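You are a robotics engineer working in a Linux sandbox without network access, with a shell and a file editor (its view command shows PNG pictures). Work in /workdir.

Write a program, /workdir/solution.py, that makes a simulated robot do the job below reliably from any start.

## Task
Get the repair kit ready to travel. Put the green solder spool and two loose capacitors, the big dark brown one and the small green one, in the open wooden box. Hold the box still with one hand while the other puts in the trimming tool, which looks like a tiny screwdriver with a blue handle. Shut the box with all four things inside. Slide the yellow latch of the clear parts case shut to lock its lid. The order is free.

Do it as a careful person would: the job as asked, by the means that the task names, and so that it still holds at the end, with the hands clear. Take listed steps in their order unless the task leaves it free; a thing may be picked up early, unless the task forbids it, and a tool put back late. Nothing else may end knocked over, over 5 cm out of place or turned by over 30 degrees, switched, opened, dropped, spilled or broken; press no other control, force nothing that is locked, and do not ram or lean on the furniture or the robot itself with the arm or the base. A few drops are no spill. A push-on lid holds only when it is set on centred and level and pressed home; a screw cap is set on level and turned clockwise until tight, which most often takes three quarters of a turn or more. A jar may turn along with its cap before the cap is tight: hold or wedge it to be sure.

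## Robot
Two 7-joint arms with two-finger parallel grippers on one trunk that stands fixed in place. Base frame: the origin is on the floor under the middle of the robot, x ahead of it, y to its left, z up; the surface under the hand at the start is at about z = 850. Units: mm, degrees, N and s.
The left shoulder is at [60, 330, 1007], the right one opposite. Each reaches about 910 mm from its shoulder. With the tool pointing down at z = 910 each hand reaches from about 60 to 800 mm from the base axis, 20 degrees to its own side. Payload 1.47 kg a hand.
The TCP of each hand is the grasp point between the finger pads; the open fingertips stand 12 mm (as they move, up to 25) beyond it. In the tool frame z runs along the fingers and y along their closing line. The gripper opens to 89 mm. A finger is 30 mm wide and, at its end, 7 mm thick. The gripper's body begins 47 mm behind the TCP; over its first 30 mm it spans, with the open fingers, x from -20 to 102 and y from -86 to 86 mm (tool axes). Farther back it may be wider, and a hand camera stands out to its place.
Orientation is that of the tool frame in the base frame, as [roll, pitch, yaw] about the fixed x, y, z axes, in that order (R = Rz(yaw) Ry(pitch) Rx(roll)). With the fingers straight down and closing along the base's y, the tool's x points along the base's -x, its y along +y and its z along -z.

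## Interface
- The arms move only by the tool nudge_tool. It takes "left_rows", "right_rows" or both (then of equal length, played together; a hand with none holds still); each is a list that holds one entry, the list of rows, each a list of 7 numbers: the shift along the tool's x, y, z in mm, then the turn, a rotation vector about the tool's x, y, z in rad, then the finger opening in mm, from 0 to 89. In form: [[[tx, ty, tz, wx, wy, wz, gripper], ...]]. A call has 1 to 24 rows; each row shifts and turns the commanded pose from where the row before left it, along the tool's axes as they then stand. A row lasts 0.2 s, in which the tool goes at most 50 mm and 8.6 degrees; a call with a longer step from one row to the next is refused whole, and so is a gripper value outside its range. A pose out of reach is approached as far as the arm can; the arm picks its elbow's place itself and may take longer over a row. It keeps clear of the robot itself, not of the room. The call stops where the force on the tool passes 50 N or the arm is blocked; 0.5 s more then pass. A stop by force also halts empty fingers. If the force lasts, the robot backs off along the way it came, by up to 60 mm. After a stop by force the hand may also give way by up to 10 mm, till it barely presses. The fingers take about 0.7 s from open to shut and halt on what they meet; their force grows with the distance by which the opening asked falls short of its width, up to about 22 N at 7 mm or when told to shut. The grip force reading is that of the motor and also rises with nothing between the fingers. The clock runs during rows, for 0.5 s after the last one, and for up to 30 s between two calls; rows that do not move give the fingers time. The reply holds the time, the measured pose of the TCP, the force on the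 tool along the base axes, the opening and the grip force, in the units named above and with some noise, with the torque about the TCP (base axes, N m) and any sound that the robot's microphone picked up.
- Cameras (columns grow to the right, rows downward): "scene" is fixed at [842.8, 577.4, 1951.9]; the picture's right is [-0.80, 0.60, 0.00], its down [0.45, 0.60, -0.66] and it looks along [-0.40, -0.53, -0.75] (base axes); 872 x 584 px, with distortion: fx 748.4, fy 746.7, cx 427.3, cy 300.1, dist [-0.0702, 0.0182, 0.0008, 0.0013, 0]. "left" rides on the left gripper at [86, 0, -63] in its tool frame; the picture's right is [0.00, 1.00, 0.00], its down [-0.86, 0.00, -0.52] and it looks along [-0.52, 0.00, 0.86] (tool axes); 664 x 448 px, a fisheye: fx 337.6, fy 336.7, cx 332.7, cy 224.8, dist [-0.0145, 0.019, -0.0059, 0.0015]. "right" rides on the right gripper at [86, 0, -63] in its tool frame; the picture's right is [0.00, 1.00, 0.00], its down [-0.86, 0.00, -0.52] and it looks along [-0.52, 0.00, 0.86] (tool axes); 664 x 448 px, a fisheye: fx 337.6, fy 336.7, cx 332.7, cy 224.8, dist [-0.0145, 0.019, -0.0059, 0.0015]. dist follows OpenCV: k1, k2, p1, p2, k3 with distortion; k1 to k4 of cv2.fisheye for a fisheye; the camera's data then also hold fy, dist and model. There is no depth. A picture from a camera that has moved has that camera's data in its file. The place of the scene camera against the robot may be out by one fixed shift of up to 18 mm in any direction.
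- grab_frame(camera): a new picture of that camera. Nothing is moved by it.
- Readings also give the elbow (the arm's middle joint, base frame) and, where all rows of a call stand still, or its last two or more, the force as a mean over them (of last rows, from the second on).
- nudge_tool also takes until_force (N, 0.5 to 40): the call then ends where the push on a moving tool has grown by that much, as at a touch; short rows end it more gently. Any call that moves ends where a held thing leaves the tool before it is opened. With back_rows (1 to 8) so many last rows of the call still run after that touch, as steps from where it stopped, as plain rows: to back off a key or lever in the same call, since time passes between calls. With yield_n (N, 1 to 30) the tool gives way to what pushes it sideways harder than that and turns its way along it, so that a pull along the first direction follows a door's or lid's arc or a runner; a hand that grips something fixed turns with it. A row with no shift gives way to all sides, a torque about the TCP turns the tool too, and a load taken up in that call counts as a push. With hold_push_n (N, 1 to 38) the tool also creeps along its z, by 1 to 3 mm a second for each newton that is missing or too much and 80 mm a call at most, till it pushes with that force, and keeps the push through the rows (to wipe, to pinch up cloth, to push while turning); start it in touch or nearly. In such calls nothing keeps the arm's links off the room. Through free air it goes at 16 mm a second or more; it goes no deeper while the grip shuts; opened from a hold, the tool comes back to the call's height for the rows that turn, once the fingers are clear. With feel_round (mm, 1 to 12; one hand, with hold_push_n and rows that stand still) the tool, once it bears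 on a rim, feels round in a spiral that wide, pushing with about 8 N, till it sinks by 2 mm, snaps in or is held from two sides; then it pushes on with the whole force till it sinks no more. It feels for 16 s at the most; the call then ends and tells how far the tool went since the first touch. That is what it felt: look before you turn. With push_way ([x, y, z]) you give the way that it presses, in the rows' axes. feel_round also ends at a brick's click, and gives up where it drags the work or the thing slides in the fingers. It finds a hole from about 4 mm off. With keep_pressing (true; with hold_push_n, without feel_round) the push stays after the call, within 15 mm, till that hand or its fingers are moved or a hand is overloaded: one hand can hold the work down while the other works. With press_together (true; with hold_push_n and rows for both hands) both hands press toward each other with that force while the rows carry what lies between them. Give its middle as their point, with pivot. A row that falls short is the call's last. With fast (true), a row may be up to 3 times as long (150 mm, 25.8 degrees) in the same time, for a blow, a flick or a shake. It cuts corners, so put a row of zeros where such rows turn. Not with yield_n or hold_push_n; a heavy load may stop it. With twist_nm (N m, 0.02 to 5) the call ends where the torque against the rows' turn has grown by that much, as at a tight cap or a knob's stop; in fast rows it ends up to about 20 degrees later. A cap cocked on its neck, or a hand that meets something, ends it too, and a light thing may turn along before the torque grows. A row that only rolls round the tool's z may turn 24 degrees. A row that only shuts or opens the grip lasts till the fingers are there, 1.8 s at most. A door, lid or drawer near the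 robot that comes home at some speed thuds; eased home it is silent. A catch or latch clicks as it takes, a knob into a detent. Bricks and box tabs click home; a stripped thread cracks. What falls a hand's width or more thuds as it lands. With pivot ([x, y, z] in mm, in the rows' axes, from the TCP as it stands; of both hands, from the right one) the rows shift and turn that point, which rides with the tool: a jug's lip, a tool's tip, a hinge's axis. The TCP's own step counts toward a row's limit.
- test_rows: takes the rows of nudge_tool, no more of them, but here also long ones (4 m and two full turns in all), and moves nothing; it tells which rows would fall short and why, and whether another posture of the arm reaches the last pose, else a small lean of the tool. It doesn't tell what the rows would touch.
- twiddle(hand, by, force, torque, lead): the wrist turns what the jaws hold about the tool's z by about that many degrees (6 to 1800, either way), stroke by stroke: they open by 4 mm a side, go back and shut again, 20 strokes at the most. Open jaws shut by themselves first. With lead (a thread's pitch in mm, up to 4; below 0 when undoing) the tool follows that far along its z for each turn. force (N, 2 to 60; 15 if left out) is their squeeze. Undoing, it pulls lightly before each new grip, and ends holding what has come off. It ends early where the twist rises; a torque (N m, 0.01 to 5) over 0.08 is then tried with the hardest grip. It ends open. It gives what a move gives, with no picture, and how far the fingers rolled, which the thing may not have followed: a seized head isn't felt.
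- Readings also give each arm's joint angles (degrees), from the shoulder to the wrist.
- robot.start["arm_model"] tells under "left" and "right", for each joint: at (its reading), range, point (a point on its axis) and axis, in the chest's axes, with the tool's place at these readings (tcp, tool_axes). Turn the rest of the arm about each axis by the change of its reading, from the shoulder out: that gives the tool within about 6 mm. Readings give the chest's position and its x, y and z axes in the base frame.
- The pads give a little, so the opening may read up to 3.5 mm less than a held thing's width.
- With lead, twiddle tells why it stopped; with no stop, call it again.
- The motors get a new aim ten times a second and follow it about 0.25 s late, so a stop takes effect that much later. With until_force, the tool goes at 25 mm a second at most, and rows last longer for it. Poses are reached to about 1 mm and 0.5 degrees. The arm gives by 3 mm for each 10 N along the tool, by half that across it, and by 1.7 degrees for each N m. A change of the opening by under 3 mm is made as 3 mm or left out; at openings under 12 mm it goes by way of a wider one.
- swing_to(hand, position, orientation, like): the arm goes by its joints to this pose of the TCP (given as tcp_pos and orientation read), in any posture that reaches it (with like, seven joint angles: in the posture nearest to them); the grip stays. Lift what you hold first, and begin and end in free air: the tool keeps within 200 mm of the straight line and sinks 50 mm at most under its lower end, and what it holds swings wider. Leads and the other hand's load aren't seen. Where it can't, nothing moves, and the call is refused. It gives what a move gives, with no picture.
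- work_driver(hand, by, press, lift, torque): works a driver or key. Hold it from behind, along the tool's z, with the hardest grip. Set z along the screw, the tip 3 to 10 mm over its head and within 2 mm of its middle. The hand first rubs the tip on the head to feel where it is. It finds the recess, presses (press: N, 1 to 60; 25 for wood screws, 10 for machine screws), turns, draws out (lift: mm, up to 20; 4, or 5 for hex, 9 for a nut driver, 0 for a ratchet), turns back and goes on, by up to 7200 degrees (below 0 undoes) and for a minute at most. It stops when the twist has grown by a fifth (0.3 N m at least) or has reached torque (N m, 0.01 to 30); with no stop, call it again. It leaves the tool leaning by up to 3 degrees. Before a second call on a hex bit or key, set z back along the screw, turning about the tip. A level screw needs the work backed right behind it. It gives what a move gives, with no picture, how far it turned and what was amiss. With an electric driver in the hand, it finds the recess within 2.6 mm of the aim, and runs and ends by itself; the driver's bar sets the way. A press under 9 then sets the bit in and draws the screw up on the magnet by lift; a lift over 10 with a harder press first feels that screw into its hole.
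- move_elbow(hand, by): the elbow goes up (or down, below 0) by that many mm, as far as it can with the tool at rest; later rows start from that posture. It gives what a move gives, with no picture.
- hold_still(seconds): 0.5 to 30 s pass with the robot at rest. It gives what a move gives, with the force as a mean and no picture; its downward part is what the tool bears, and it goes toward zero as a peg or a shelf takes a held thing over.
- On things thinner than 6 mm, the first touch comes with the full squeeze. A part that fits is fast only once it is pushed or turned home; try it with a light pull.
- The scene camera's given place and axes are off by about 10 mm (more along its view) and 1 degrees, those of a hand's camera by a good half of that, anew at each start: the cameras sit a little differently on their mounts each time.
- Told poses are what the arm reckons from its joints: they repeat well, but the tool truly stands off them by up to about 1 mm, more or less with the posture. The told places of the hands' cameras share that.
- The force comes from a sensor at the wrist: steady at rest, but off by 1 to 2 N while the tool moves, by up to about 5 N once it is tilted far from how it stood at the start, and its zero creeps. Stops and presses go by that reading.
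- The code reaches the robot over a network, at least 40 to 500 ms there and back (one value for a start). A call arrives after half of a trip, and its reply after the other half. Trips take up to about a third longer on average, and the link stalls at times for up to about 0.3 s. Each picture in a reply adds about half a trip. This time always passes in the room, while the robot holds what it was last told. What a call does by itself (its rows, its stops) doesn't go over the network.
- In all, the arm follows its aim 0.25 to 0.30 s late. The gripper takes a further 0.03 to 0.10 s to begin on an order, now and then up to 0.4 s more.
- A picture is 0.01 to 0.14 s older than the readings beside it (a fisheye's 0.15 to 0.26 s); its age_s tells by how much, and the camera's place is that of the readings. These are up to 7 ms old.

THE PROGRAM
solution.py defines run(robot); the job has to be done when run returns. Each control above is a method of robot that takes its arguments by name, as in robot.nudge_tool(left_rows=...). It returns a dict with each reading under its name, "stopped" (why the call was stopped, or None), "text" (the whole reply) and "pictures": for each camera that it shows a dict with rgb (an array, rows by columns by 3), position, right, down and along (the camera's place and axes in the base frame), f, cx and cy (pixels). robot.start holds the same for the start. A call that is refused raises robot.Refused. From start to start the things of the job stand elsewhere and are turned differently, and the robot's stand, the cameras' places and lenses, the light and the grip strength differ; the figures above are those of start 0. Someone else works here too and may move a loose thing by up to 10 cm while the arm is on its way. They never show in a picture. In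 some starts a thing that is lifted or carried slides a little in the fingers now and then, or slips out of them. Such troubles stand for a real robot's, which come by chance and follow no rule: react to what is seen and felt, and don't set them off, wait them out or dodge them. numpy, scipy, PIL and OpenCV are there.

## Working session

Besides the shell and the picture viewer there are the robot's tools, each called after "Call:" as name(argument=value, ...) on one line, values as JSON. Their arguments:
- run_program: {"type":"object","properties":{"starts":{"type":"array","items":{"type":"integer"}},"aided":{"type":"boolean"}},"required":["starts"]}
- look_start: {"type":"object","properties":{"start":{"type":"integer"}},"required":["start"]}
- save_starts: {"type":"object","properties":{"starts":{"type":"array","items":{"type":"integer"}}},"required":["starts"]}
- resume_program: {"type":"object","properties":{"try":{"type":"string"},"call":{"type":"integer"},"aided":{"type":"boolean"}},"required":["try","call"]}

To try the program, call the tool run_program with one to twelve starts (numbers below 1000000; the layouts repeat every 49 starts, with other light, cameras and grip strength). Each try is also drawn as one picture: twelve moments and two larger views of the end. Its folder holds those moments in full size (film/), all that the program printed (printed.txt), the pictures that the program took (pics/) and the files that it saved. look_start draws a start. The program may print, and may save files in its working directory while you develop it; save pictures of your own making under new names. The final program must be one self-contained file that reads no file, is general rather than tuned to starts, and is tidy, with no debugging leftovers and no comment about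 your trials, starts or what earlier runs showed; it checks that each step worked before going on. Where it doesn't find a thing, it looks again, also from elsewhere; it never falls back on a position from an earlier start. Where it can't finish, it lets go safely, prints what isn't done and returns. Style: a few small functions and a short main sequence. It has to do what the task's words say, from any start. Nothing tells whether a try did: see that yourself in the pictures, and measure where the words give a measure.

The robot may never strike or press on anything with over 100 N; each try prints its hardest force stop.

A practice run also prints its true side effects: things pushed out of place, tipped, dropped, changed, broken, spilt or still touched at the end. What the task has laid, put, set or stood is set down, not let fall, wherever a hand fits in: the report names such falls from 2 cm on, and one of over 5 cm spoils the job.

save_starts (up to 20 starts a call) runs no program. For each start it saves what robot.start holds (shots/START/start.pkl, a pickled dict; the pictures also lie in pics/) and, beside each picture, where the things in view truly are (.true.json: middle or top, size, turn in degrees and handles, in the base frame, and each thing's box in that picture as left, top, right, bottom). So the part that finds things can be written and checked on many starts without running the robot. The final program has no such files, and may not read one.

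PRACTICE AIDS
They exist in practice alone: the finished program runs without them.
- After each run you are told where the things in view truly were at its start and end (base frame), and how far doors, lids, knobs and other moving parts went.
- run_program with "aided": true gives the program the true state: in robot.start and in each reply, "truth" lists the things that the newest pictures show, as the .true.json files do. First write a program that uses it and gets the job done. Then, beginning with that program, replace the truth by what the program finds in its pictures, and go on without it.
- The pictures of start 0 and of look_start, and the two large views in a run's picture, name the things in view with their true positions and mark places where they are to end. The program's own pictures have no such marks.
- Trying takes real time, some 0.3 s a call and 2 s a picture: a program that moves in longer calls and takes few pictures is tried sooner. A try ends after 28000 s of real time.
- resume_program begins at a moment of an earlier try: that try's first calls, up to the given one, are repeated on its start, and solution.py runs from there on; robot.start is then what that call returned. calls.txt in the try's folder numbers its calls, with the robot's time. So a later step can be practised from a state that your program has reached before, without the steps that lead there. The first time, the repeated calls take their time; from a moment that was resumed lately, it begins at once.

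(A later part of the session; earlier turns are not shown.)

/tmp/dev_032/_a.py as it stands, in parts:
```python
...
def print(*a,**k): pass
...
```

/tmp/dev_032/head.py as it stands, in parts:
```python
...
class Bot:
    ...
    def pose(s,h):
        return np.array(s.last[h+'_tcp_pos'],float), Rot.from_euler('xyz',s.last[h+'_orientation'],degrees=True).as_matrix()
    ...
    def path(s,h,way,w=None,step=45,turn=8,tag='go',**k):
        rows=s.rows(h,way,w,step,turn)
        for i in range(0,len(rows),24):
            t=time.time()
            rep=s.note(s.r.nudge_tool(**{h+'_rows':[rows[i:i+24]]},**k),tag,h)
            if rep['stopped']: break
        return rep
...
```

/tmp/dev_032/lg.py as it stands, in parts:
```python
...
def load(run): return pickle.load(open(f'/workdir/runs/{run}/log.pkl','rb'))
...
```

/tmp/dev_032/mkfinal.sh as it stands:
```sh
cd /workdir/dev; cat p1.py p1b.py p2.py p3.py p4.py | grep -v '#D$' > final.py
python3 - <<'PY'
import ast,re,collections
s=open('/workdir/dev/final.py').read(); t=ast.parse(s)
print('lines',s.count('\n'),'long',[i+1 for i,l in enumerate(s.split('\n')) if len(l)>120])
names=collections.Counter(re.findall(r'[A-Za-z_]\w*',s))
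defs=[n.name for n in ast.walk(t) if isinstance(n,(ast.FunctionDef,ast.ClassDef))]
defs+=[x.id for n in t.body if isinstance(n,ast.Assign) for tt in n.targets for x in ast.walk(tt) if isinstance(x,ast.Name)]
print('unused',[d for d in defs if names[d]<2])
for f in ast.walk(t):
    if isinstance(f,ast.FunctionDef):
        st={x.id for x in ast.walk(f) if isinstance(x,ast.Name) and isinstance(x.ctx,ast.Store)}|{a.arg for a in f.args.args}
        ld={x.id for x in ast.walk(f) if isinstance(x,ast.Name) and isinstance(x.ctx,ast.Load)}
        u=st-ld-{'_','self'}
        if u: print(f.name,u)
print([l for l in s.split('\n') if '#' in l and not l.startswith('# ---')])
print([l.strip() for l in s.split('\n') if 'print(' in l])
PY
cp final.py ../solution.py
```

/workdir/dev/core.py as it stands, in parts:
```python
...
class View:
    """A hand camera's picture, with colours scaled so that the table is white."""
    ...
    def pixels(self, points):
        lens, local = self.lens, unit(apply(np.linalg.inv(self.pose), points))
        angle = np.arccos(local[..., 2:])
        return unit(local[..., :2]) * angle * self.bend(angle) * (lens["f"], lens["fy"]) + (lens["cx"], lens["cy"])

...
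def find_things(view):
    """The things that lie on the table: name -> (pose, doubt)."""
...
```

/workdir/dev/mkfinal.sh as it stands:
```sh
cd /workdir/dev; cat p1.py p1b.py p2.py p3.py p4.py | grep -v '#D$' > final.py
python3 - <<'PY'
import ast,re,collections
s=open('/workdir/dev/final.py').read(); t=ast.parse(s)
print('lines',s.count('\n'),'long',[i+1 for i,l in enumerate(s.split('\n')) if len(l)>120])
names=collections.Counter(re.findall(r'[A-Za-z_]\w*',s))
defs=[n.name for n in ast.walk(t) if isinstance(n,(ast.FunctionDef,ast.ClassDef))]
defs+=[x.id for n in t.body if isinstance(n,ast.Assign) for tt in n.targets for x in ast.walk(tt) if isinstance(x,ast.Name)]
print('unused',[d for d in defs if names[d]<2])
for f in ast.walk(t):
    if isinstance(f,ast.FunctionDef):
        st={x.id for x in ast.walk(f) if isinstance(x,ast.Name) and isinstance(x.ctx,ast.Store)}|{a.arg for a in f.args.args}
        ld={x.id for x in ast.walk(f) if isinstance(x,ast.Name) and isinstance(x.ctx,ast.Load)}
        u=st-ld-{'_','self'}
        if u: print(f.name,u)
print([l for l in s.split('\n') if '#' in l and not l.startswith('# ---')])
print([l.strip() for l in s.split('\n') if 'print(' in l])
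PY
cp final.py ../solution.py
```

View /tmp/a.png

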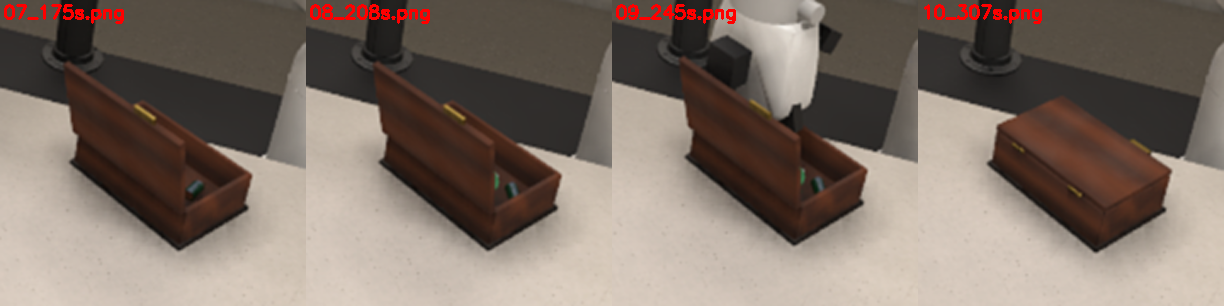

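```bash
cd /workdir; rm -rf /tmp/dev_038; mkdir /tmp/dev_038; cp dev/p*.py /tmp/dev_038; sh dev/mkfinal.sh; grep -n "open(\|pickle\|truth\|#D" solution.py; md5sum solution.py; python3 -c "import solution"; tail -32 solution.py
```

```text
lines 1385 long []
unused ['run']
[]
['print(f"{step.__name__}: {trouble}")', 'print("Not done: " + "; ".join(undone) if undone else "The repair kit is ready to travel.")']
303:def in_the_open(view, pixels):
309:    return in_the_open(view, np.concatenate(blobs(wood(view), 2000) + [np.zeros((0, 2), int)])[::5])
414:    seen = in_the_open(view, outline)
73f41ff650c93f190ed07550ba0dbe51  solution.py
    first.park()


def attempt(bench, step, *arguments):
    """Try a step a few times, looking the table over anew after each trouble; gives whether it worked."""
    for count in range(4):
        try:
            if bench.troubled:
                free_hands(bench)
                survey(bench, thorough=count == 2)
                bench.troubled = False
            step(bench, *arguments)
            return True
        except (Trouble, ValueError, bench.robot.Refused) as trouble:
            print(f"{step.__name__}: {trouble}")
            bench.troubled = True
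    return False


def run(robot):
    bench = Bench(robot)
    for name in 2 * list(THINGS):
        if name not in bench.packed and not attempt(bench, pack, name) and bench.box is None:
            break
    undone = [f"the {name} is not in the box" for name in THINGS if name not in bench.packed]
    if undone or not attempt(bench, close_box):
        undone.append("the box is not shut")
    if not attempt(bench, lock_case):
        undone.append("the parts case is not locked")
    bench.troubled = False
    attempt(bench, free_hands)
    print("Not done: " + "; ".join(undone) if undone else "The repair kit is ready to travel.")
```

Call:
run_program(starts=[39,40,41,42,43,44,45,46,47,48])

```text
start 39: the program ran to its end; ended at 315 s after 145 calls; force stops 0; side effects: none; picture: runs/039_start39/film.png
truly, at the start (base frame, mm): solder spool middle [179.0, -45.0, 861.0], turned -87.0 degrees; wooden box top [356.0, 163.0, 860.0], turned 172.0 degrees; 4700 microfarad radial capacitor middle [342.0, -163.0, 859.0], turned -10.0 degrees; wooden box middle [356.0, 163.0, 873.0], turned 172.0 degrees; 470 microfarad 50 volt radial capacitor middle [326.0, -44.0, 856.0], turned -127.0 degrees; trimming tool middle [373.0, -220.0, 854.0], turned 139.0 degrees; wooden box lid middle [419.0, 154.0, 942.0], turned to 105.0 degrees (shut 0.0, open 105.0); case latch middle [574.0, -249.0, 907.0], slid to 0.0 (shut 12.0, open 0.0); 1000 microfarad axial capacitor middle [428.0, -15.0, 862.0], turned 22.0 degrees; 1000 microfarad axial capacitor middle [460.0, 3.0, 858.0], turned 33.0 degrees; 1000 microfarad axial capacitor middle [492.0, 26.0, 860.0], turned 29.0 degrees; 1000 microfarad axial capacitor middle [439.0, -28.0, 857.0],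 turned -160.0 degrees; 1000 microfarad axial capacitor middle [471.0, -11.0, 857.0], turned 30.0 degrees; 1000 microfarad axial capacitor middle [450.0, -84.0, 857.0], turned -14.0 degrees; 1000 microfarad axial capacitor middle [473.0, -119.0, 857.0], turned -26.0 degrees; 1000 microfarad axial capacitor middle [495.0, 0.0, 858.0], turned -20.0 degrees
truly, at the end (base frame, mm): solder spool middle [370.0, 176.0, 871.0], turned 159.0 degrees; wooden box top [356.0, 163.0, 860.0], turned 172.0 degrees; 4700 microfarad radial capacitor middle [360.0, 127.0, 874.0], turned 171.0 degrees; wooden box middle [356.0, 163.0, 873.0], turned 172.0 degrees; 470 microfarad 50 volt radial capacitor middle [340.0, 203.0, 866.0], turned 171.0 degrees; trimming tool middle [341.0, 144.0, 864.0], turned 85.0 degrees; wooden box lid middle [355.0, 163.0, 900.0], turned to -0.0 degrees (shut 0.0, open 105.0); case latch middle [587.0, -252.0, 907.0], slid to 12.5 (shut 12.0, open 0.0)
truly, parts that move: wooden box lid turns from 0 (shut) to 105 (open) degrees: 105 at the start, -0 to 105 on the way, -0 at the end; case latch slides from 12 (shut) to 0 (open) mm: 0 at the start, 0 to 12.5 on the way, 12.5 at the end; parts scale tare button slides from 0 (shut) to 2 (open) mm: -0 at the start, -0 to -0 on the way, -0 at the end; tester cover turns from 0 (shut) to 100 (open) degrees: -0 at the start, -0 to -0 on the way, -0 at the end; tester switch slides from 0 (shut) to 14 (open) mm: 0 at the start, 0 to 0 on the way, 0 at the end; parts case lid turns from 0 (shut) to 180 (open) degrees: -0 at the start, -0 to -0 on the way, -0 at the end
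The repair kit is ready to travel.

start 40: the program ran to its end; ended at 314 s after 148 calls; force stops 0; side effects: none; picture: runs/039_start40/film.png
truly, at the start (base frame, mm): solder spool middle [447.0, -119.0, 861.0], turned 149.0 degrees; wooden box top [413.0, 205.0, 860.0], turned -169.0 degrees; 4700 microfarad radial capacitor middle [306.0, 34.0, 859.0], turned -147.0 degrees; wooden box middle [413.0, 205.0, 873.0], turned -169.0 degrees; 470 microfarad 50 volt radial capacitor middle [299.0, -264.0, 856.0], turned 143.0 degrees; trimming tool middle [247.0, -212.0, 854.0], turned -1.0 degrees; wooden box lid middle [476.0, 217.0, 942.0], turned to 105.0 degrees (shut 0.0, open 105.0); case latch middle [624.0, -199.0, 907.0], slid to 0.0 (shut 12.0, open 0.0); 1000 microfarad axial capacitor middle [478.0, 35.0, 862.0], turned 22.0 degrees; 1000 microfarad axial capacitor middle [510.0, 53.0, 858.0], turned 33.0 degrees; 1000 microfarad axial capacitor middle [489.0, 22.0, 857.0], turned -160.0 degrees; 1000 microfarad axial capacitor middle [475.0, 2.0, 857.0], turned -27.0 degrees; 1000 microfarad axial capacitor middle [521.0, 39.0, 857.0], turned 30.0 degrees; 1000 microfarad axial capacitor middle [542.0, 76.0, 860.0], turned 29.0 degrees; 1000 microfarad axial capacitor middle [500.0, -34.0, 857.0], turned -14.0 degrees; 1000 microfarad axial capacitor middle [523.0, -69.0, 857.0], turned -26.0 degrees
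truly, at the end (base frame, mm): solder spool middle [423.0, 226.0, 871.0], turned 21.0 degrees; wooden box top [413.0, 205.0, 860.0], turned -170.0 degrees; 4700 microfarad radial capacitor middle [434.0, 174.0, 869.0], turned 11.0 degrees; wooden box middle [413.0, 205.0, 873.0], turned -170.0 degrees; 470 microfarad 50 volt radial capacitor middle [393.0, 235.0, 866.0], turned 38.0 degrees; trimming tool middle [403.0, 182.0, 864.0], turned 103.0 degrees; wooden box lid middle [413.0, 205.0, 900.0], turned to -0.0 degrees (shut 0.0, open 105.0); case latch middle [639.0, -202.0, 907.0], slid to 12.5 (shut 12.0, open 0.0)
truly, parts that move: wooden box lid turns from 0 (shut) to 105 (open) degrees: 105 at the start, -0 to 105 on the way, -0 at the end; case latch slides from 12 (shut) to 0 (open) mm: 0 at the start, 0 to 12.5 on the way, 12.5 at the end; parts case lid turns from 0 (shut) to 180 (open) degrees: -0 at the start, -0 to -0 on the way, -0 at the end
The repair kit is ready to travel.

start 41: the program ran to its end; ended at 312 s after 149 calls; force stops 0; side effects: none; picture: runs/039_start41/film.png
truly, at the start (base frame, mm): solder spool middle [228.0, -137.0, 861.0], turned -96.0 degrees; wooden box top [359.0, 213.0, 860.0], turned -122.0 degrees; 4700 microfarad radial capacitor middle [416.0, -54.0, 859.0], turned 47.0 degrees; wooden box middle [359.0, 213.0, 873.0], turned -122.0 degrees; 470 microfarad 50 volt radial capacitor middle [405.0, -308.0, 856.0], turned -79.0 degrees; trimming tool middle [388.0, -144.0, 854.0], turned 143.0 degrees; wooden box lid middle [393.0, 267.0, 942.0], turned to 105.0 degrees (shut 0.0, open 105.0); case latch middle [624.0, -249.0, 907.0], slid to 0.0 (shut 12.0, open 0.0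); 680 microfarad radial capacitor middle [536.0, -338.0, 860.0], turned -134.0 degrees; 680 microfarad radial capacitor middle [541.0, -351.0, 859.0], turned -134.0 degrees; 680 microfarad radial capacitor middle [555.0, -360.0, 859.0], turned 128.0 degrees; 680 microfarad radial capacitor middle [528.0, -329.0, 856.0], turned -134.0 degrees; 680 microfarad radial capacitor middle [567.0, -329.0, 856.0], turned 80.0 degrees; 680 microfarad radial capacitor middle [541.0, -362.0, 860.0], turned 128.0 degrees; 680 microfarad radial capacitor middle [577.0, -339.0, 856.0], turned 80.0 degrees; 680 microfarad radial capacitor middle [534.0, -375.0, 860.0], turned 96.0 degrees
truly, at the end (base frame, mm): solder spool middle [380.0, 213.0, 871.0], turned -151.0 degrees; wooden box top [359.0, 212.0, 860.0], turned -122.0 degrees; 4700 microfarad radial capacitor middle [338.0, 243.0, 869.0], turned 56.0 degrees; wooden box middle [359.0, 212.0, 873.0], turned -122.0 degrees; 470 microfarad 50 volt radial capacitor middle [377.0, 176.0, 866.0], turned -133.0 degrees; trimming tool middle [332.0, 215.0, 864.0], turned -34.0 degrees; wooden box lid middle [358.0, 212.0, 900.0], turned to -0.0 degrees (shut 0.0, open 105.0); case latch middle [639.0, -252.0, 907.0], slid to 12.5 (shut 12.0, open 0.0)
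truly, parts that move: wooden box lid turns from 0 (shut) to 105 (open) degrees: 105 at the start, -0 to 105 on the way, -0 at the end; case latch slides from 12 (shut) to 0 (open) mm: 0 at the start, 0 to 12.5 on the way, 12.5 at the end; tester switch slides from 0 (shut) to 14 (open) mm: 0 at the start, 0 to 0 on the way, 0 at the end; tester start key slides from 0 (shut) to 2 (open) mm: -0 at the start, -0 to -0 on the way, -0 at the end; tester cover turns from 0 (shut) to 100 (open) degrees: -0 at the start, -0 to -0 on the way, -0 at the end; tester dial turns from 0 (shut) to 120 (open) degrees: 0 at the start, 0 to 0 on the way, 0 at the end; parts case lid turns from 0 (shut) to 180 (open) degrees: -0 at the start, -0 to -0 on the way, -0 at the end
The repair kit is ready to travel.

start 42: the program ran to its end; ended at 301 s after 144 calls; force stops 0; side effects: none; picture: runs/039_start42/film.png
truly, at the start (base frame, mm): solder spool middle [205.0, -71.0, 861.0], turned -165.0 degrees; wooden box top [354.0, 88.0, 860.0], turned -90.0 degrees; 4700 microfarad radial capacitor middle [200.0, -209.0, 859.0], turned -48.0 degrees; wooden box middle [354.0, 88.0, 873.0], turned -90.0 degrees; 470 microfarad 50 volt radial capacitor middle [280.0, -73.0, 856.0], turned 103.0 degrees; trimming tool middle [364.0, -271.0, 854.0], turned -137.0 degrees; wooden box lid middle [354.0, 152.0, 942.0], turned to 105.0 degrees (shut 0.0, open 105.0); case latch middle [574.0, -249.0, 907.0], slid to 0.0 (shut 12.0, open 0.0); 1000 microfarad axial capacitor middle [428.0, -15.0, 862.0], turned 22.0 degrees; 1000 microfarad axial capacitor middle [460.0, 3.0, 858.0], turned 33.0 degrees; empty label core middle [300.0, -360.0, 863.0],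 turned -90.0 degrees; film capacitor middle [486.0, -194.0, 854.0], turned -136.0 degrees; 1000 microfarad axial capacitor middle [473.0, -119.0, 857.0], turned -26.0 degrees; 1000 microfarad axial capacitor middle [492.0, 26.0, 860.0], turned 29.0 degrees; 1000 microfarad axial capacitor middle [450.0, -84.0, 857.0], turned -14.0 degrees; 1000 microfarad axial capacitor middle [439.0, -28.0, 857.0], turned -160.0 degrees
truly, at the end (base frame, mm): solder spool middle [337.0, 98.0, 871.0], turned 176.0 degrees; wooden box top [354.0, 87.0, 860.0], turned -90.0 degrees; 4700 microfarad radial capacitor middle [389.0, 94.0, 869.0], turned -87.0 degrees; wooden box middle [354.0, 87.0, 873.0], turned -90.0 degrees; 470 microfarad 50 volt radial capacitor middle [319.0, 74.0, 866.0], turned 116.0 degrees; trimming tool middle [376.0, 75.0, 864.0], turned -176.0 degrees; wooden box lid middle [354.0, 86.0, 900.0], turned to -0.0 degrees (shut 0.0, open 105.0); case latch middle [590.0, -252.0, 907.0], slid to 12.5 (shut 12.0, open 0.0); tester cover middle [464.0, 622.0, 920.0], turned to -0.0 degrees (shut 0.0, open 100.0)
truly, parts that move: wooden box lid turns from 0 (shut) to 105 (open) degrees: 105 at the start, -0 to 105 on the way, -0 at the end; case latch slides from 12 (shut) to 0 (open) mm: 0 at the start, 0 to 12.5 on the way, 12.5 at the end; parts scale tare button slides from 0 (shut) to 2 (open) mm: -0 at the start, -0 to -0 on the way, -0 at the end; tester cover turns from 0 (shut) to 100 (open) degrees: -0 at the start, -0 to -0 on the way, -0 at the end; tester switch slides from 0 (shut) to 14 (open) mm: 0 at the start, 0 to 0 on the way, 0 at the end; parts case lid turns from 0 (shut) to 180 (open) degrees: -0 at the start, -0 to -0 on the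 way, -0 at the end
The repair kit is ready to travel.

start 43: the program ran to its end; ended at 347 s after 165 calls; force stops 0; side effects: none; picture: runs/039_start43/film.png
truly, at the start (base frame, mm): solder spool middle [435.0, 27.0, 861.0], turned -73.0 degrees; wooden box top [415.0, 378.0, 860.0], turned -134.0 degrees; 4700 microfarad radial capacitor middle [456.0, -184.0, 859.0], turned -60.0 degrees; wooden box middle [415.0, 378.0, 873.0], turned -134.0 degrees; 470 microfarad 50 volt radial capacitor middle [382.0, -205.0, 856.0], turned -137.0 degrees; trimming tool middle [301.0, -331.0, 854.0], turned -24.0 degrees; wooden box lid middle [459.0, 424.0, 942.0], turned to 105.0 degrees (shut 0.0, open 105.0); case latch middle [674.0, -199.0, 907.0], slid to 0.0 (shut 12.0, open 0.0); 1000 microfarad axial capacitor middle [528.0, 35.0, 862.0], turned 22.0 degrees; 1000 microfarad axial capacitor middle [525.0, 2.0, 857.0], turned -27.0 degrees; 1000 microfarad axial capacitor middle [550.0, -34.0, 857.0], turned -14.0 degrees; 1000 microfarad axial capacitor middle [548.0, -14.0, 858.0], turned -14.0 degrees; 1000 microfarad axial capacitor middle [560.0, 53.0, 858.0], turned 33.0 degrees; 1000 microfarad axial capacitor middle [573.0, -69.0, 857.0], turned -26.0 degrees; 1000 microfarad axial capacitor middle [539.0, 22.0, 857.0], turned -160.0 degrees; 1000 microfarad axial capacitor middle [576.0, -54.0, 860.0], turned 157.0 degrees
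truly, at the end (base frame, mm): solder spool middle [439.0, 376.0, 871.0], turned -165.0 degrees; wooden box top [415.0, 379.0, 860.0], turned -134.0 degrees; 4700 microfarad radial capacitor middle [400.0, 411.0, 869.0], turned -133.0 degrees; wooden box middle [415.0, 379.0, 873.0], turned -134.0 degrees; 470 microfarad 50 volt radial capacitor middle [428.0, 337.0, 866.0], turned -134.0 degrees; trimming tool middle [391.0, 384.0, 864.0], turned -44.0 degrees; wooden box lid middle [415.0, 379.0, 900.0], turned to -0.0 degrees (shut 0.0, open 105.0); case latch middle [689.0, -202.0, 907.0], slid to 12.5 (shut 12.0, open 0.0)
truly, parts that move: wooden box lid turns from 0 (shut) to 105 (open) degrees: 105 at the start, -0 to 105 on the way, -0 at the end; case latch slides from 12 (shut) to 0 (open) mm: 0 at the start, 0 to 12.5 on the way, 12.5 at the end; tester switch slides from 0 (shut) to 14 (open) mm: 0 at the start, 0 to 0 on the way, 0 at the end; tester start key slides from 0 (shut) to 2 (open) mm: -0 at the start, -0 to -0 on the way, -0 at the end; tester cover turns from 0 (shut) to 100 (open) degrees: -0 at the start, -0 to -0 on the way, -0 at the end; tester dial turns from 0 (shut) to 120 (open) degrees: 0 at the start, 0 to 0 on the way, 0 at the end; printer switch slides from 0 (shut) to 14 (open) mm: 0 at the start, 0 to 0 on the way, 0 at the end; parts scale tare button slides from 0 (shut) to 2 (open) mm: -0 at the start, -0 to -0 on the way, -0 at the end
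The repair kit is ready to travel.

start 44: the program ran to its end; ended at 457 s after 216 calls; force stops 0; side effects: none; picture: runs/039_start44/film.png
truly, at the start (base frame, mm): solder spool middle [375.0, 11.0, 861.0], turned 28.0 degrees; wooden box top [449.0, 255.0, 860.0], turned -146.0 degrees; 4700 microfarad radial capacitor middle [260.0, 34.0, 859.0], turned 140.0 degrees; wooden box middle [449.0, 255.0, 873.0], turned -146.0 degrees; 470 microfarad 50 volt radial capacitor middle [247.0, -282.0, 856.0], turned 91.0 degrees; trimming tool middle [296.0, -212.0, 854.0], turned 47.0 degrees; wooden box lid middle [502.0, 291.0, 942.0], turned to 105.0 degrees (shut 0.0, open 105.0); case latch middle [624.0, -249.0, 907.0], slid to 0.0 (shut 12.0, open 0.0); 1000 microfarad axial capacitor middle [475.0, -48.0, 857.0], turned -27.0 degrees; 1000 microfarad axial capacitor middle [500.0, -84.0, 857.0], turned -14.0 degrees; 1000 microfarad axial capacitor middle [498.0, -64.0, 858.0], turned -14.0 degrees; 1000 microfarad axial capacitor middle [523.0, -119.0, 857.0], turned -26.0 degrees; 1000 microfarad axial capacitor middle [489.0, -28.0, 857.0], turned -160.0 degrees; 1000 microfarad axial capacitor middle [478.0, -15.0, 862.0], turned 22.0 degrees; 1000 microfarad axial capacitor middle [526.0, -104.0, 860.0], turned 157.0 degrees; 1000 microfarad axial capacitor middle [524.0, -75.0, 857.0], turned -25.0 degrees
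truly, at the end (base frame, mm): solder spool middle [534.0, 280.0, 871.0], turned -62.0 degrees; wooden box top [513.0, 287.0, 860.0], turned -142.0 degrees; 4700 microfarad radial capacitor middle [502.0, 322.0, 869.0], turned 39.0 degrees; wooden box middle [513.0, 287.0, 873.0], turned -142.0 degrees; 470 microfarad 50 volt radial capacitor middle [520.0, 243.0, 866.0], turned -145.0 degrees; trimming tool middle [491.0, 293.0, 864.0], turned -51.0 degrees; wooden box lid middle [513.0, 287.0, 900.0], turned to -0.0 degrees (shut 0.0, open 105.0); case latch middle [639.0, -252.0, 907.0], slid to 12.5 (shut 12.0, open 0.0)
truly, parts that move: wooden box lid turns from 0 (shut) to 105 (open) degrees: 105 at the start, -0 to 105 on the way, -0 at the end; case latch slides from 12 (shut) to 0 (open) mm: 0 at the start, 0 to 12.5 on the way, 12.5 at the end; tester switch slides from 0 (shut) to 14 (open) mm: 0 at the start, 0 to 0 on the way, 0 at the end; tester start key slides from 0 (shut) to 2 (open) mm: -0 at the start, -0 to -0 on the way, -0 at the end; tester dial turns from 0 (shut) to 120 (open) degrees: 0 at the start, 0 to 0 on the way, 0 at the end; tester cover turns from 0 (shut) to 100 (open) degrees: -0 at the start, -0 to -0 on the way, -0 at the end; parts scale tare button slides from 0 (shut) to 2 (open) mm: -0 at the start, -0 to -0 on the way, -0 at the end; printer switch slides from 0 (shut) to 14 (open) mm: 0 at the start, 0 to 0 on the way, 0 at the end
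pack: the box is not where it was
The repair kit is ready to travel.

start 45: the program ran to its end; ended at 310 s after 151 calls; force stops 0; side effects: none; picture: runs/039_start45/film.png
truly, at the start (base frame, mm): solder spool middle [394.0, -232.0, 861.0], turned -18.0 degrees; wooden box top [403.0, 218.0, 860.0], turned -151.0 degrees; 4700 microfarad radial capacitor middle [335.0, -143.0, 859.0], turned -39.0 degrees; wooden box middle [403.0, 218.0, 873.0], turned -151.0 degrees; 470 microfarad 50 volt radial capacitor middle [394.0, -295.0, 856.0], turned -48.0 degrees; trimming tool middle [267.0, -225.0, 854.0], turned 97.0 degrees; wooden box lid middle [459.0, 249.0, 942.0], turned to 105.0 degrees (shut 0.0, open 105.0); case latch middle [574.0, -299.0, 907.0], slid to 0.0 (shut 12.0, open 0.0); 1000 microfarad axial capacitor middle [450.0, -134.0, 857.0], turned -14.0 degrees; 1000 microfarad axial capacitor middle [425.0, -98.0, 857.0], turned -27.0 degrees; 1000 microfarad axial capacitor middle [448.0, -114.0, 858.0], turned -14.0 degrees; 1000 microfarad axial capacitor middle [473.0, -169.0, 857.0], turned -26.0 degrees; 1000 microfarad axial capacitor middle [476.0, -154.0, 860.0], turned 157.0 degrees; 1000 microfarad axial capacitor middle [474.0, -125.0, 857.0], turned -25.0 degrees; 1000 microfarad axial capacitor middle [492.0, -185.0, 860.0], turned 46.0 degrees; 1000 microfarad axial capacitor middle [439.0, -78.0, 857.0], turned -160.0 degrees
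truly, at the end (base frame, mm): solder spool middle [426.0, 208.0, 871.0], turned 175.0 degrees; wooden box top [404.0, 219.0, 860.0], turned -151.0 degrees; 4700 microfarad radial capacitor middle [394.0, 251.0, 869.0], turned -152.0 degrees; wooden box middle [404.0, 219.0, 873.0], turned -151.0 degrees; 470 microfarad 50 volt radial capacitor middle [406.0, 176.0, 866.0], turned -151.0 degrees; trimming tool middle [383.0, 231.0, 864.0], turned -64.0 degrees; wooden box lid middle [403.0, 219.0, 900.0], turned to -0.0 degrees (shut 0.0, open 105.0); case latch middle [589.0, -302.0, 907.0], slid to 12.5 (shut 12.0, open 0.0); tester cover middle [464.0, 572.0, 920.0], turned to -0.0 degrees (shut 0.0, open 100.0)
truly, parts that move: wooden box lid turns from 0 (shut) to 105 (open) degrees: 105 at the start, -0 to 105 on the way, -0 at the end; case latch slides from 12 (shut) to 0 (open) mm: 0 at the start, 0 to 12.5 on the way, 12.5 at the end; parts scale tare button slides from 0 (shut) to 2 (open) mm: -0 at the start, -0 to -0 on the way, -0 at the end; tester cover turns from 0 (shut) to 100 (open) degrees: -0 at the start, -0 to -0 on the way, -0 at the end; tester switch slides from 0 (shut) to 14 (open) mm: 0 at the start, 0 to 0 on the way, 0 at the end; tester start key slides from 0 (shut) to 2 (open) mm: -0 at the start, -0 to -0 on the way, -0 at the end; tester dial turns from 0 (shut) to 120 (open) degrees: 0 at the start, 0 to 0 on the way, 0 at the end; printer switch slides from 0 (shut) to 14 (open) mm: 0 at the start, 0 to 0 on the way, 0 at the end
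The repair kit is ready to travel.

start 46: the program ran to its end; ended at 309 s after 146 calls; force stops 0; side effects: none; picture: runs/039_start46/film.png
truly, at the start (base frame, mm): solder spool middle [377.0, -27.0, 861.0], turned 141.0 degrees; wooden box top [358.0, 135.0, 860.0], turned -91.0 degrees; 4700 microfarad radial capacitor middle [241.0, -78.0, 859.0], turned -99.0 degrees; wooden box middle [358.0, 135.0, 873.0], turned -91.0 degrees; 470 microfarad 50 volt radial capacitor middle [229.0, -222.0, 856.0], turned -1.0 degrees; trimming tool middle [366.0, -103.0, 854.0], turned -28.0 degrees; wooden box lid middle [359.0, 199.0, 942.0], turned to 105.0 degrees (shut 0.0, open 105.0); case latch middle [624.0, -299.0, 907.0], slid to 0.0 (shut 12.0, open 0.0); film capacitor middle [536.0, -244.0, 854.0], turned -136.0 degrees; film capacitor middle [543.0, -277.0, 854.0], turned -3.0 degrees; 1000 microfarad axial capacitor middle [523.0, -169.0, 857.0], turned -26.0 degrees; film capacitor middle [570.0, -294.0, 861.0], turned -109.0 degrees; 1000 microfarad axial capacitor middle [542.0, -185.0, 860.0], turned 46.0 degrees; film capacitor middle [556.0, -249.0, 854.0], turned 67.0 degrees; 680 microfarad radial capacitor middle [501.0, -390.0, 856.0], turned -95.0 degrees; 680 microfarad radial capacitor middle [517.0, -382.0, 856.0], turned -82.0 degrees
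truly, at the end (base frame, mm): solder spool middle [379.0, 148.0, 871.0], turned 102.0 degrees; wooden box top [357.0, 134.0, 860.0], turned -92.0 degrees; 4700 microfarad radial capacitor middle [324.0, 142.0, 869.0], turned -93.0 degrees; wooden box middle [357.0, 134.0, 873.0], turned -92.0 degrees; 470 microfarad 50 volt radial capacitor middle [393.0, 109.0, 866.0], turned -92.0 degrees; trimming tool middle [336.0, 122.0, 864.0], turned -5.0 degrees; wooden box lid middle [357.0, 133.0, 900.0], turned to -0.0 degrees (shut 0.0, open 105.0); case latch middle [640.0, -302.0, 907.0], slid to 12.5 (shut 12.0, open 0.0)
truly, parts that move: wooden box lid turns from 0 (shut) to 105 (open) degrees: 105 at the start, -0 to 105 on the way, -0 at the end; case latch slides from 12 (shut) to 0 (open) mm: 0 at the start, 0 to 12.5 on the way, 12.5 at the end; tester switch slides from 0 (shut) to 14 (open) mm: 0 at the start, 0 to 0 on the way, 0 at the end; tester start key slides from 0 (shut) to 2 (open) mm: -0 at the start, -0 to -0 on the way, -0 at the end; tester dial turns from 0 (shut) to 120 (open) degrees: 0 at the start, 0 to 0 on the way, 0 at the end; parts case lid turns from 0 (shut) to 180 (open) degrees: -0 at the start, -0 to -0 on the way, -0 at the end
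The repair kit is ready to travel.

start 47: the program ran to its end; ended at 941 s after 372 calls; force stops 0; side effects: none; picture: runs/039_start47/film.png
truly, at the start (base frame, mm): solder spool middle [381.0, -217.0, 861.0], turned -28.0 degrees; wooden box top [304.0, 171.0, 860.0], turned 104.0 degrees; 4700 microfarad radial capacitor middle [333.0, -25.0, 859.0], turned -96.0 degrees; wooden box middle [304.0, 171.0, 873.0], turned 104.0 degrees; 470 microfarad 50 volt radial capacitor middle [230.0, -262.0, 856.0], turned -141.0 degrees; trimming tool middle [260.0, -119.0, 854.0], turned 39.0 degrees; wooden box lid middle [320.0, 109.0, 942.0], turned to 105.0 degrees (shut 0.0, open 105.0); case latch middle [624.0, -199.0, 907.0], slid to 0.0 (shut 12.0, open 0.0); empty label core middle [350.0, -310.0, 863.0], turned -90.0 degrees; film capacitor middle [536.0, -144.0, 854.0], turned -136.0 degrees; 1000 microfarad axial capacitor middle [523.0, -69.0, 857.0], turned -26.0 degrees; 1000 microfarad axial capacitor middle [500.0, -34.0, 857.0], turned -14.0 degrees; 1000 microfarad axial capacitor middle [478.0, 35.0, 862.0], turned 22.0 degrees; film capacitor middle [543.0, -177.0, 854.0], turned -3.0 degrees; 1000 microfarad axial capacitor middle [475.0, 2.0, 857.0], turned -27.0 degrees; 680 microfarad radial capacitor middle [501.0, -290.0, 856.0], turned -95.0 degrees
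truly, at the end (base frame, mm): solder spool middle [569.0, -262.0, 871.0], turned 86.0 degrees; wooden box top [304.0, 171.0, 860.0], turned 104.0 degrees; 4700 microfarad radial capacitor middle [272.0, 153.0, 869.0], turned 105.0 degrees; wooden box middle [304.0, 171.0, 873.0], turned 104.0 degrees; 470 microfarad 50 volt radial capacitor middle [338.0, 193.0, 866.0], turned -76.0 degrees; trimming tool middle [281.0, 177.0, 864.0], turned 18.0 degrees; wooden box lid middle [320.0, 109.0, 942.0], turned to 105.0 degrees (shut 0.0, open 105.0); case latch middle [640.0, -201.0, 907.0], slid to 12.5 (shut 12.0, open 0.0)
truly, parts that move: wooden box lid turns from 0 (shut) to 105 (open) degrees: 105 at the start, 105 to 105 on the way, 105 at the end; case latch slides from 12 (shut) to 0 (open) mm: 0 at the start, 0 to 12.5 on the way, 12.5 at the end; tester switch slides from 0 (shut) to 14 (open) mm: 0 at the start, 0 to 0 on the way, 0 at the end; tester start key slides from 0 (shut) to 2 (open) mm: -0 at the start, -0 to -0 on the way, -0 at the end; tester dial turns from 0 (shut) to 120 (open) degrees: 0 at the start, 0 to 0 on the way, 0 at the end; tester cover turns from 0 (shut) to 100 (open) degrees: -0 at the start, -0 to -0 on the way, -0 at the end; parts case lid turns from 0 (shut) to 180 (open) degrees: -0 at the start, -0 to -0 on the way, -0 at the end
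pack: the right hand did not get there (stopped in row 9 (right hand): the held thing left the tool; the commanded pose is now the measured one)
pack: no way to make room by moving the box
pack: no way to make room by moving the box
pack: no way to make room by moving the box
pack: no way to make room by moving the box
pack: no way to make room by moving the box
pack: no way to make room by moving the box
pack: no way to make room by moving the box
Not done: the spool is not in the box; the box is not shut

start 48: the program ran to its end; ended at 443 s after 201 calls; force stops 0; side effects: none; picture: runs/039_start48/film.png
truly, at the start (base frame, mm): solder spool middle [252.0, -188.0, 861.0], turned -160.0 degrees; wooden box top [290.0, 134.0, 860.0], turned -25.0 degrees; 4700 microfarad radial capacitor middle [263.0, 5.0, 859.0], turned 174.0 degrees; wooden box middle [290.0, 134.0, 873.0], turned -25.0 degrees; 470 microfarad 50 volt radial capacitor middle [365.0, -121.0, 856.0], turned 85.0 degrees; trimming tool middle [274.0, -249.0, 854.0], turned 1.0 degrees; wooden box lid middle [232.0, 160.0, 942.0], turned to 105.0 degrees (shut 0.0, open 105.0); case latch middle [574.0, -249.0, 907.0], slid to 0.0 (shut 12.0, open 0.0); 1000 microfarad axial capacitor middle [428.0, -15.0, 862.0], turned 22.0 degrees; 1000 microfarad axial capacitor middle [460.0, 3.0, 858.0], turned 33.0 degrees; 1000 microfarad axial capacitor middle [439.0, -28.0, 857.0], turned -160.0 degrees; 1000 microfarad axial capacitor middle [471.0, -11.0, 857.0], turned 30.0 degrees; 1000 microfarad axial capacitor middle [492.0, 26.0, 860.0], turned 29.0 degrees; 1000 microfarad axial capacitor middle [425.0, -48.0, 857.0], turned -27.0 degrees; empty label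 core middle [300.0, -360.0, 863.0], turned -90.0 degrees; 1000 microfarad axial capacitor middle [495.0, 0.0, 858.0], turned -20.0 degrees
truly, at the end (base frame, mm): solder spool middle [286.0, 157.0, 874.0], turned -159.0 degrees; wooden box top [291.0, 133.0, 860.0], turned -24.0 degrees; 4700 microfarad radial capacitor middle [261.0, 105.0, 869.0], turned 157.0 degrees; wooden box middle [291.0, 133.0, 873.0], turned -24.0 degrees; 470 microfarad 50 volt radial capacitor middle [327.0, 160.0, 866.0], turned -24.0 degrees; trimming tool middle [293.0, 129.0, 865.0], turned 86.0 degrees; wooden box lid middle [291.0, 132.0, 900.0], turned to -0.0 degrees (shut 0.0, open 105.0); case latch middle [589.0, -252.0, 907.0], slid to 12.5 (shut 12.0, open 0.0); tester cover middle [464.0, 622.0, 920.0], turned to -0.0 degrees (shut 0.0, open 100.0)
truly, parts that move: wooden box lid turns from 0 (shut) to 105 (open) degrees: 105 at the start, -0 to 105 on the way, -0 at the end; case latch slides from 12 (shut) to 0 (open) mm: 0 at the start, 0 to 12.5 on the way, 12.5 at the end; parts scale tare button slides from 0 (shut) to 2 (open) mm: -0 at the start, -0 to -0 on the way, -0 at the end; tester cover turns from 0 (shut) to 100 (open) degrees: -0 at the start, -0 to -0 on the way, -0 at the end; tester switch slides from 0 (shut) to 14 (open) mm: 0 at the start, 0 to 0 on the way, 0 at the end; parts case lid turns from 0 (shut) to 180 (open) degrees: -0 at the start, -0 to -0 on the way, -0 at the end
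pack: the right hand did not get there (stopped in row 6 (right hand): the held thing left the tool; the commanded pose is now the measured one)
The repair kit is ready to travel.
```

View /workdir/runs/039_start47/film.png

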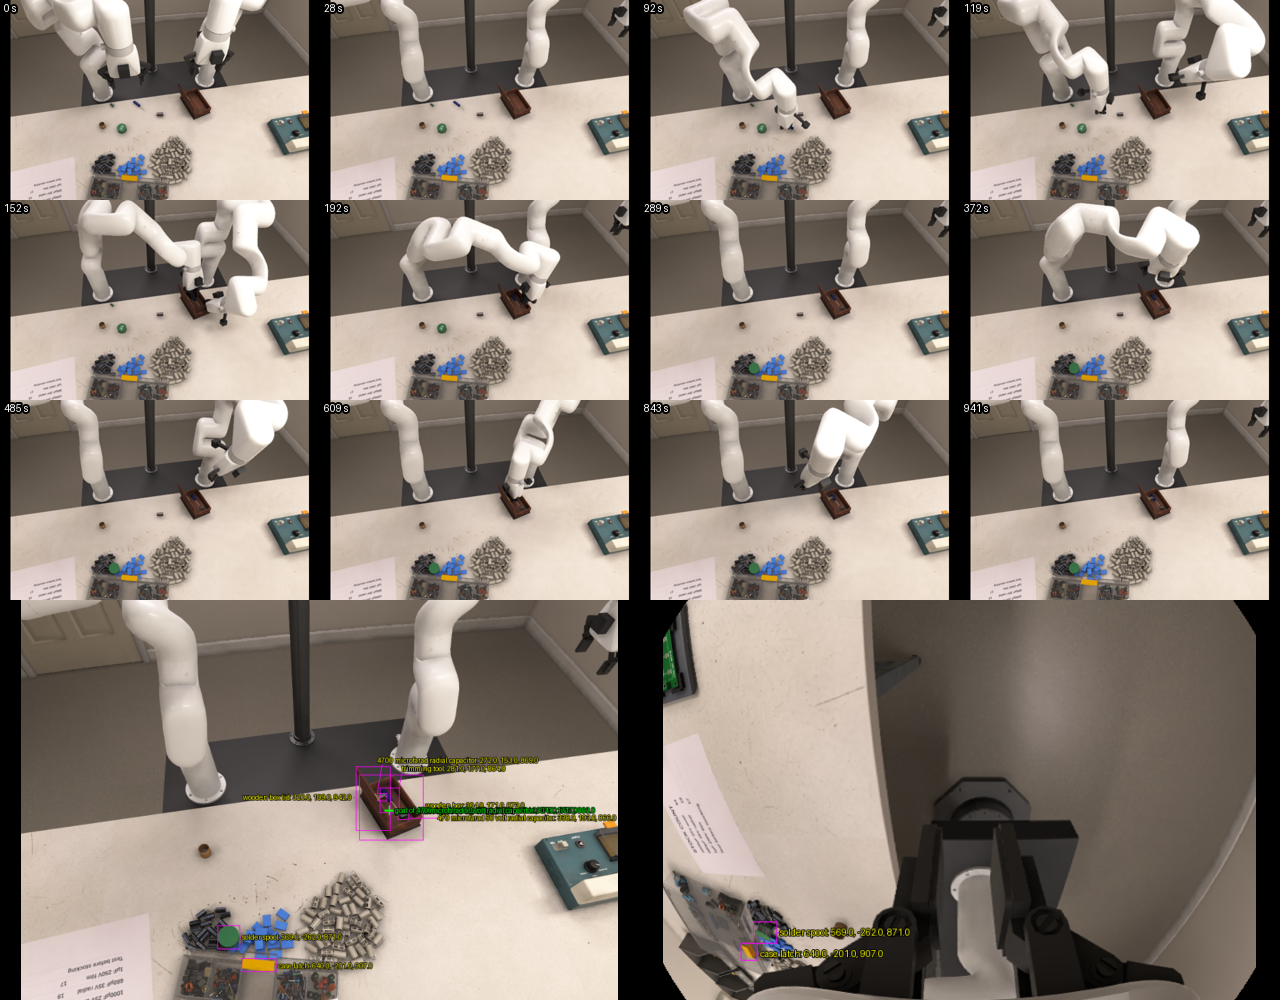

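```bash
cd /workdir; md5sum solution.py; cp solution.py /tmp/final_039.py; ls runs/039_start47 runs/039_start47/film; ls runs/039_start47/pics | head -40 | tr '\n' ' '; sed -n 76,92p runs/039_start47/calls.txt | tr '\n' ';'; grep -l "held thing left" runs/0[23]*/out.txt | tr '\n' ' '; grep -h "held thing left" runs/0[23]*/out.txt | grep '#' | cut -c1-95
```

```text
73f41ff650c93f190ed07550ba0dbe51  solution.py
runs/039_start47:
calls.txt
film
film.png
pics
printed.txt
solution.py

runs/039_start47/film:
00_0s.png
01_28s.png
02_92s.png
03_119s.png
04_152s.png
05_192s.png
06_289s.png
07_372s.png
08_485s.png
09_609s.png
10_843s.png
11_941s.png
000_left.json 000_left.png 000_right.json 000_right.png 000_scene.json 000_scene.png 007_left.json 007_left.png 010_left.json 010_left.png 014_left.json 014_left.png 020_right.json 020_right.png 023_right.json 023_right.png 027_right.json 027_right.png 033_right.json 033_right.png 056_right.json 056_right.png 068_left.json 068_left.png 079_right.json 079_right.png 098_right.json 098_right.png 108_right.json 108_right.png 120_right.json 120_right.png 126_right.json 126_right.png 141_left.json 141_left.png 144_left.json 144_left.png 147_left.json 147_left.png 76 176.1 s nudge_tool;77 177.2 s hold_still;78 177.3 s grab_frame;79 178.6 s nudge_tool;80 180.9 s nudge_tool;81 182.0 s nudge_tool;82 183.7 s nudge_tool;83 189.8 s nudge_tool;84 192.1 s nudge_tool;85 193.2 s hold_still;86 193.3 s grab_frame;87 194.5 s nudge_tool;88 197.9 s nudge_tool;89 198.8 s nudge_tool;90 200.5 s nudge_tool;91 202.6 s nudge_tool;92 204.8 s nudge_tool;runs/029_start63/out.txt runs/032_start76/out.txt runs/032_start77/out.txt runs/032_start83/out.txt runs/033_start72/out.txt runs/034_start81/out.txt runs/038_start128/out.txt   # 320 626 close_box>shut_lid l [306.8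, 174.8, 936.8] F [-0.6, 0.3, -0.7] w 69.6 q [8, -32, 24
  # 141 312 lock_case r [586.9, -250.0, 947.1] F [0.3, -0.2, -0.2] w 20.4 q [11, 12, -2, 105, 1
  # 110 218 put_in>travel l [248.5, -5.4, 939.1] F [-0.2, -0.3, 0.3] w 0.0 q [60, -15, 1, 138, 
  # 80 157 pack>pick_up l [387.6, -41.5, 930.9] F [0.1, -0.4, 0.3] w 0.0 q [45, 7, 3, 115, 0, 5
  # 170 316 pack>pick_up l [297.3, -45.1, 925.2] F [0.2, -0.4, -0.2] w 0.0 q [49, -2, 9, 127, 0
  # 83 165 pack>pick_up l [328.4, -136.7, 937.9] F [-0.7, -0.7, -0.1] w 13.6 q [56, 14, 5, 104,
  # 120 242 set_on_table>travel l [352.7, -136.4, 945.4] F [-0.4, -0.7, -0.7] w 0.0 q [65, 20, 
  # 82 170 put_in>travel r [340.2, -114.6, 938.9] F [-0.5, 0.0, 0.1] w 32.4 q [37, -22, 1, 144,
```

```bash
cd /workdir; sed -n 120,140p runs/039_start47/calls.txt | tr '\n' ';'; ls runs/039_start47/pics | grep png | sed -n 18,40p | tr '\n' ' '; cat runs/039_start47/pics/147_left.json | tr -d ' \n' | cut -c1-400; echo; cat /tmp/hook_drop.py; python3 - <<'E'
import sys,json,glob,cv2,numpy as np
sys.path.insert(0,'/workdir/dev'); from core import *
out=[]
for f in sorted(glob.glob('/workdir/runs/039_start47/pics/*t.json')):
    i=int(f.split('/')[-1][:3])
    if not 140<i<215: continue
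    p=json.load(open(f)); im=cv2.imread(f[:-4]+'png'); p['rgb']=im[...,::-1]; v=View(p)
    u=v.pixels(np.array([569,-262,871.])); d=np.linalg.norm(v.pose[:3,3]-(569,-262,871))
    if 50<u[0]<614 and 50<u[1]<398 and d<420:
        s=find_things(v).get('spool'); print(i,round(d),s and (s[0][:3,3].round(),round(s[1],3)))
        x,y=u.astype(int); out.append(cv2.resize(im[y-50:y+50,x-50:x+50],None,fx=2.5,fy=2.5,interpolation=cv2.INTER_CUBIC))
cv2.imwrite('/tmp/a.png',np.hstack(out[:5]))
E
```

```text
120 251.2 s hold_still;121 251.3 s grab_frame;122 259.5 s swing_to;123 263.3 s swing_to;124 264.8 s nudge_tool;125 265.9 s hold_still;126 266.1 s grab_frame;127 267.4 s swing_to;128 268.5 s hold_still;129 268.7 s grab_frame;130 270.2 s swing_to;131 271.3 s hold_still;132 271.4 s grab_frame;133 289.0 s swing_to;134 292.9 s swing_to;135 294.1 s hold_still;136 294.2 s grab_frame;137 295.6 s swing_to;138 296.8 s hold_still;139 296.9 s grab_frame;140 299.2 s swing_to;141_left.png 144_left.png 147_left.png 153_right.png 156_right.png 159_right.png 164_left.png 167_left.png 170_left.png 175_right.png 178_right.png 181_right.png 185_right.png 188_right.png 192_right.png 195_right.png 199_right.png 204_left.png 207_left.png 211_left.png 214_left.png 218_left.png 223_left.png {"position":[305.9,-8.6,1217.4],"right":[-0.3214,0.9396,0.1179],"down":[0.9332,0.2931,0.208],"along":[0.1608,0.1769,-0.971],"f":337.6,"cx":332.7,"cy":224.8,"fy":336.7,"dist":[-0.0145,0.019,-0.0059,0.0015],"model":"fisheye","age_s":0.203}


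import sys
_mv, _done = Arm.move, set()
def _move(self, way, *a, **k):
    if len(self.load) and self.holds not in _done and sys._getframe(1).f_code.co_name == "travel":
        _done.add(self.holds); r = np.random.default_rng(int(self.aim[0, 3] * 100))
        n = max(1, int(len(way) * r.uniform(0.1, 1.05)))
        _mv(self, way[:n]); self.grip(self.read("width") + 8); self.call("hold_still", seconds=0.5); self.grip(0)
        print("  DROP", self.holds, self.aim[:3, 3].round(), (np.linalg.inv(self.bench.box) @ self.aim)[:2, 3].round())
        raise Trouble("slipped")
    return _mv(self, way, *a, **k)
Arm.move = _move
156 397 (array([ 567., -259.,  850.]), np.float64(0.03))
178 397 (array([ 567., -259.,  850.]), np.float64(0.032))
195 378 (array([ 565., -256.,  850.]), np.float64(0.043))
```

View /tmp/a.png

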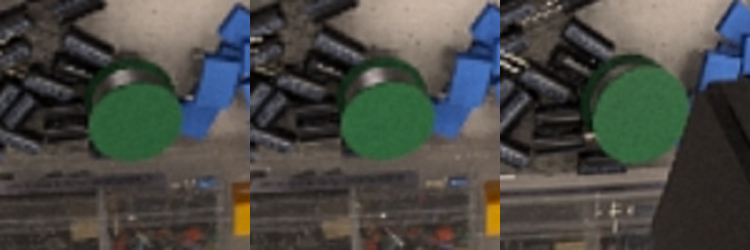

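```bash
cd /workdir; md5sum solution.py /tmp/final_039.py; wc -l solution.py; ls; ls dev
```

```text
73f41ff650c93f190ed07550ba0dbe51  solution.py
73f41ff650c93f190ed07550ba0dbe51  /tmp/final_039.py
1385 solution.py
dev
pics
runs
shots
solution.py
start0
_a.py
_b.py
base.py
boxfit.py
brief.sh
cam.py
col.py
core.py
ed.py
final.py
fing.py
fing2.py
fitlib.py
fix0.pkl
fy.pkl
gt.pkl
gt.py
head.py
inhand.py
kin.py
lg.py
mk.sh
mk_clip.py
mkfinal.sh
mont.py
p1.py
p1b.py
p2.py
p3.py
p4.py
pics.py
replay.py
res.py
show.sh
t_all.py
t_cal.py
t_clip.py
t_crop.py
t_false.py
t_feat.py
t_ik.py
t_lid.py
t_lidfit.py
t_meet.py
t_miss.py
t_per.py
t_pin.py
t_plan.py
t_r2.py
t_r3.py
t_r4.py
t_r5.py
t_rand.py
t_route.py
t_shots.py
t_wood.py
t_x.py
tab.py
tail.py
tr.py
vc.py
views.py
x1.py
x_lid.py
x_lid2.py
x_meet.py
```

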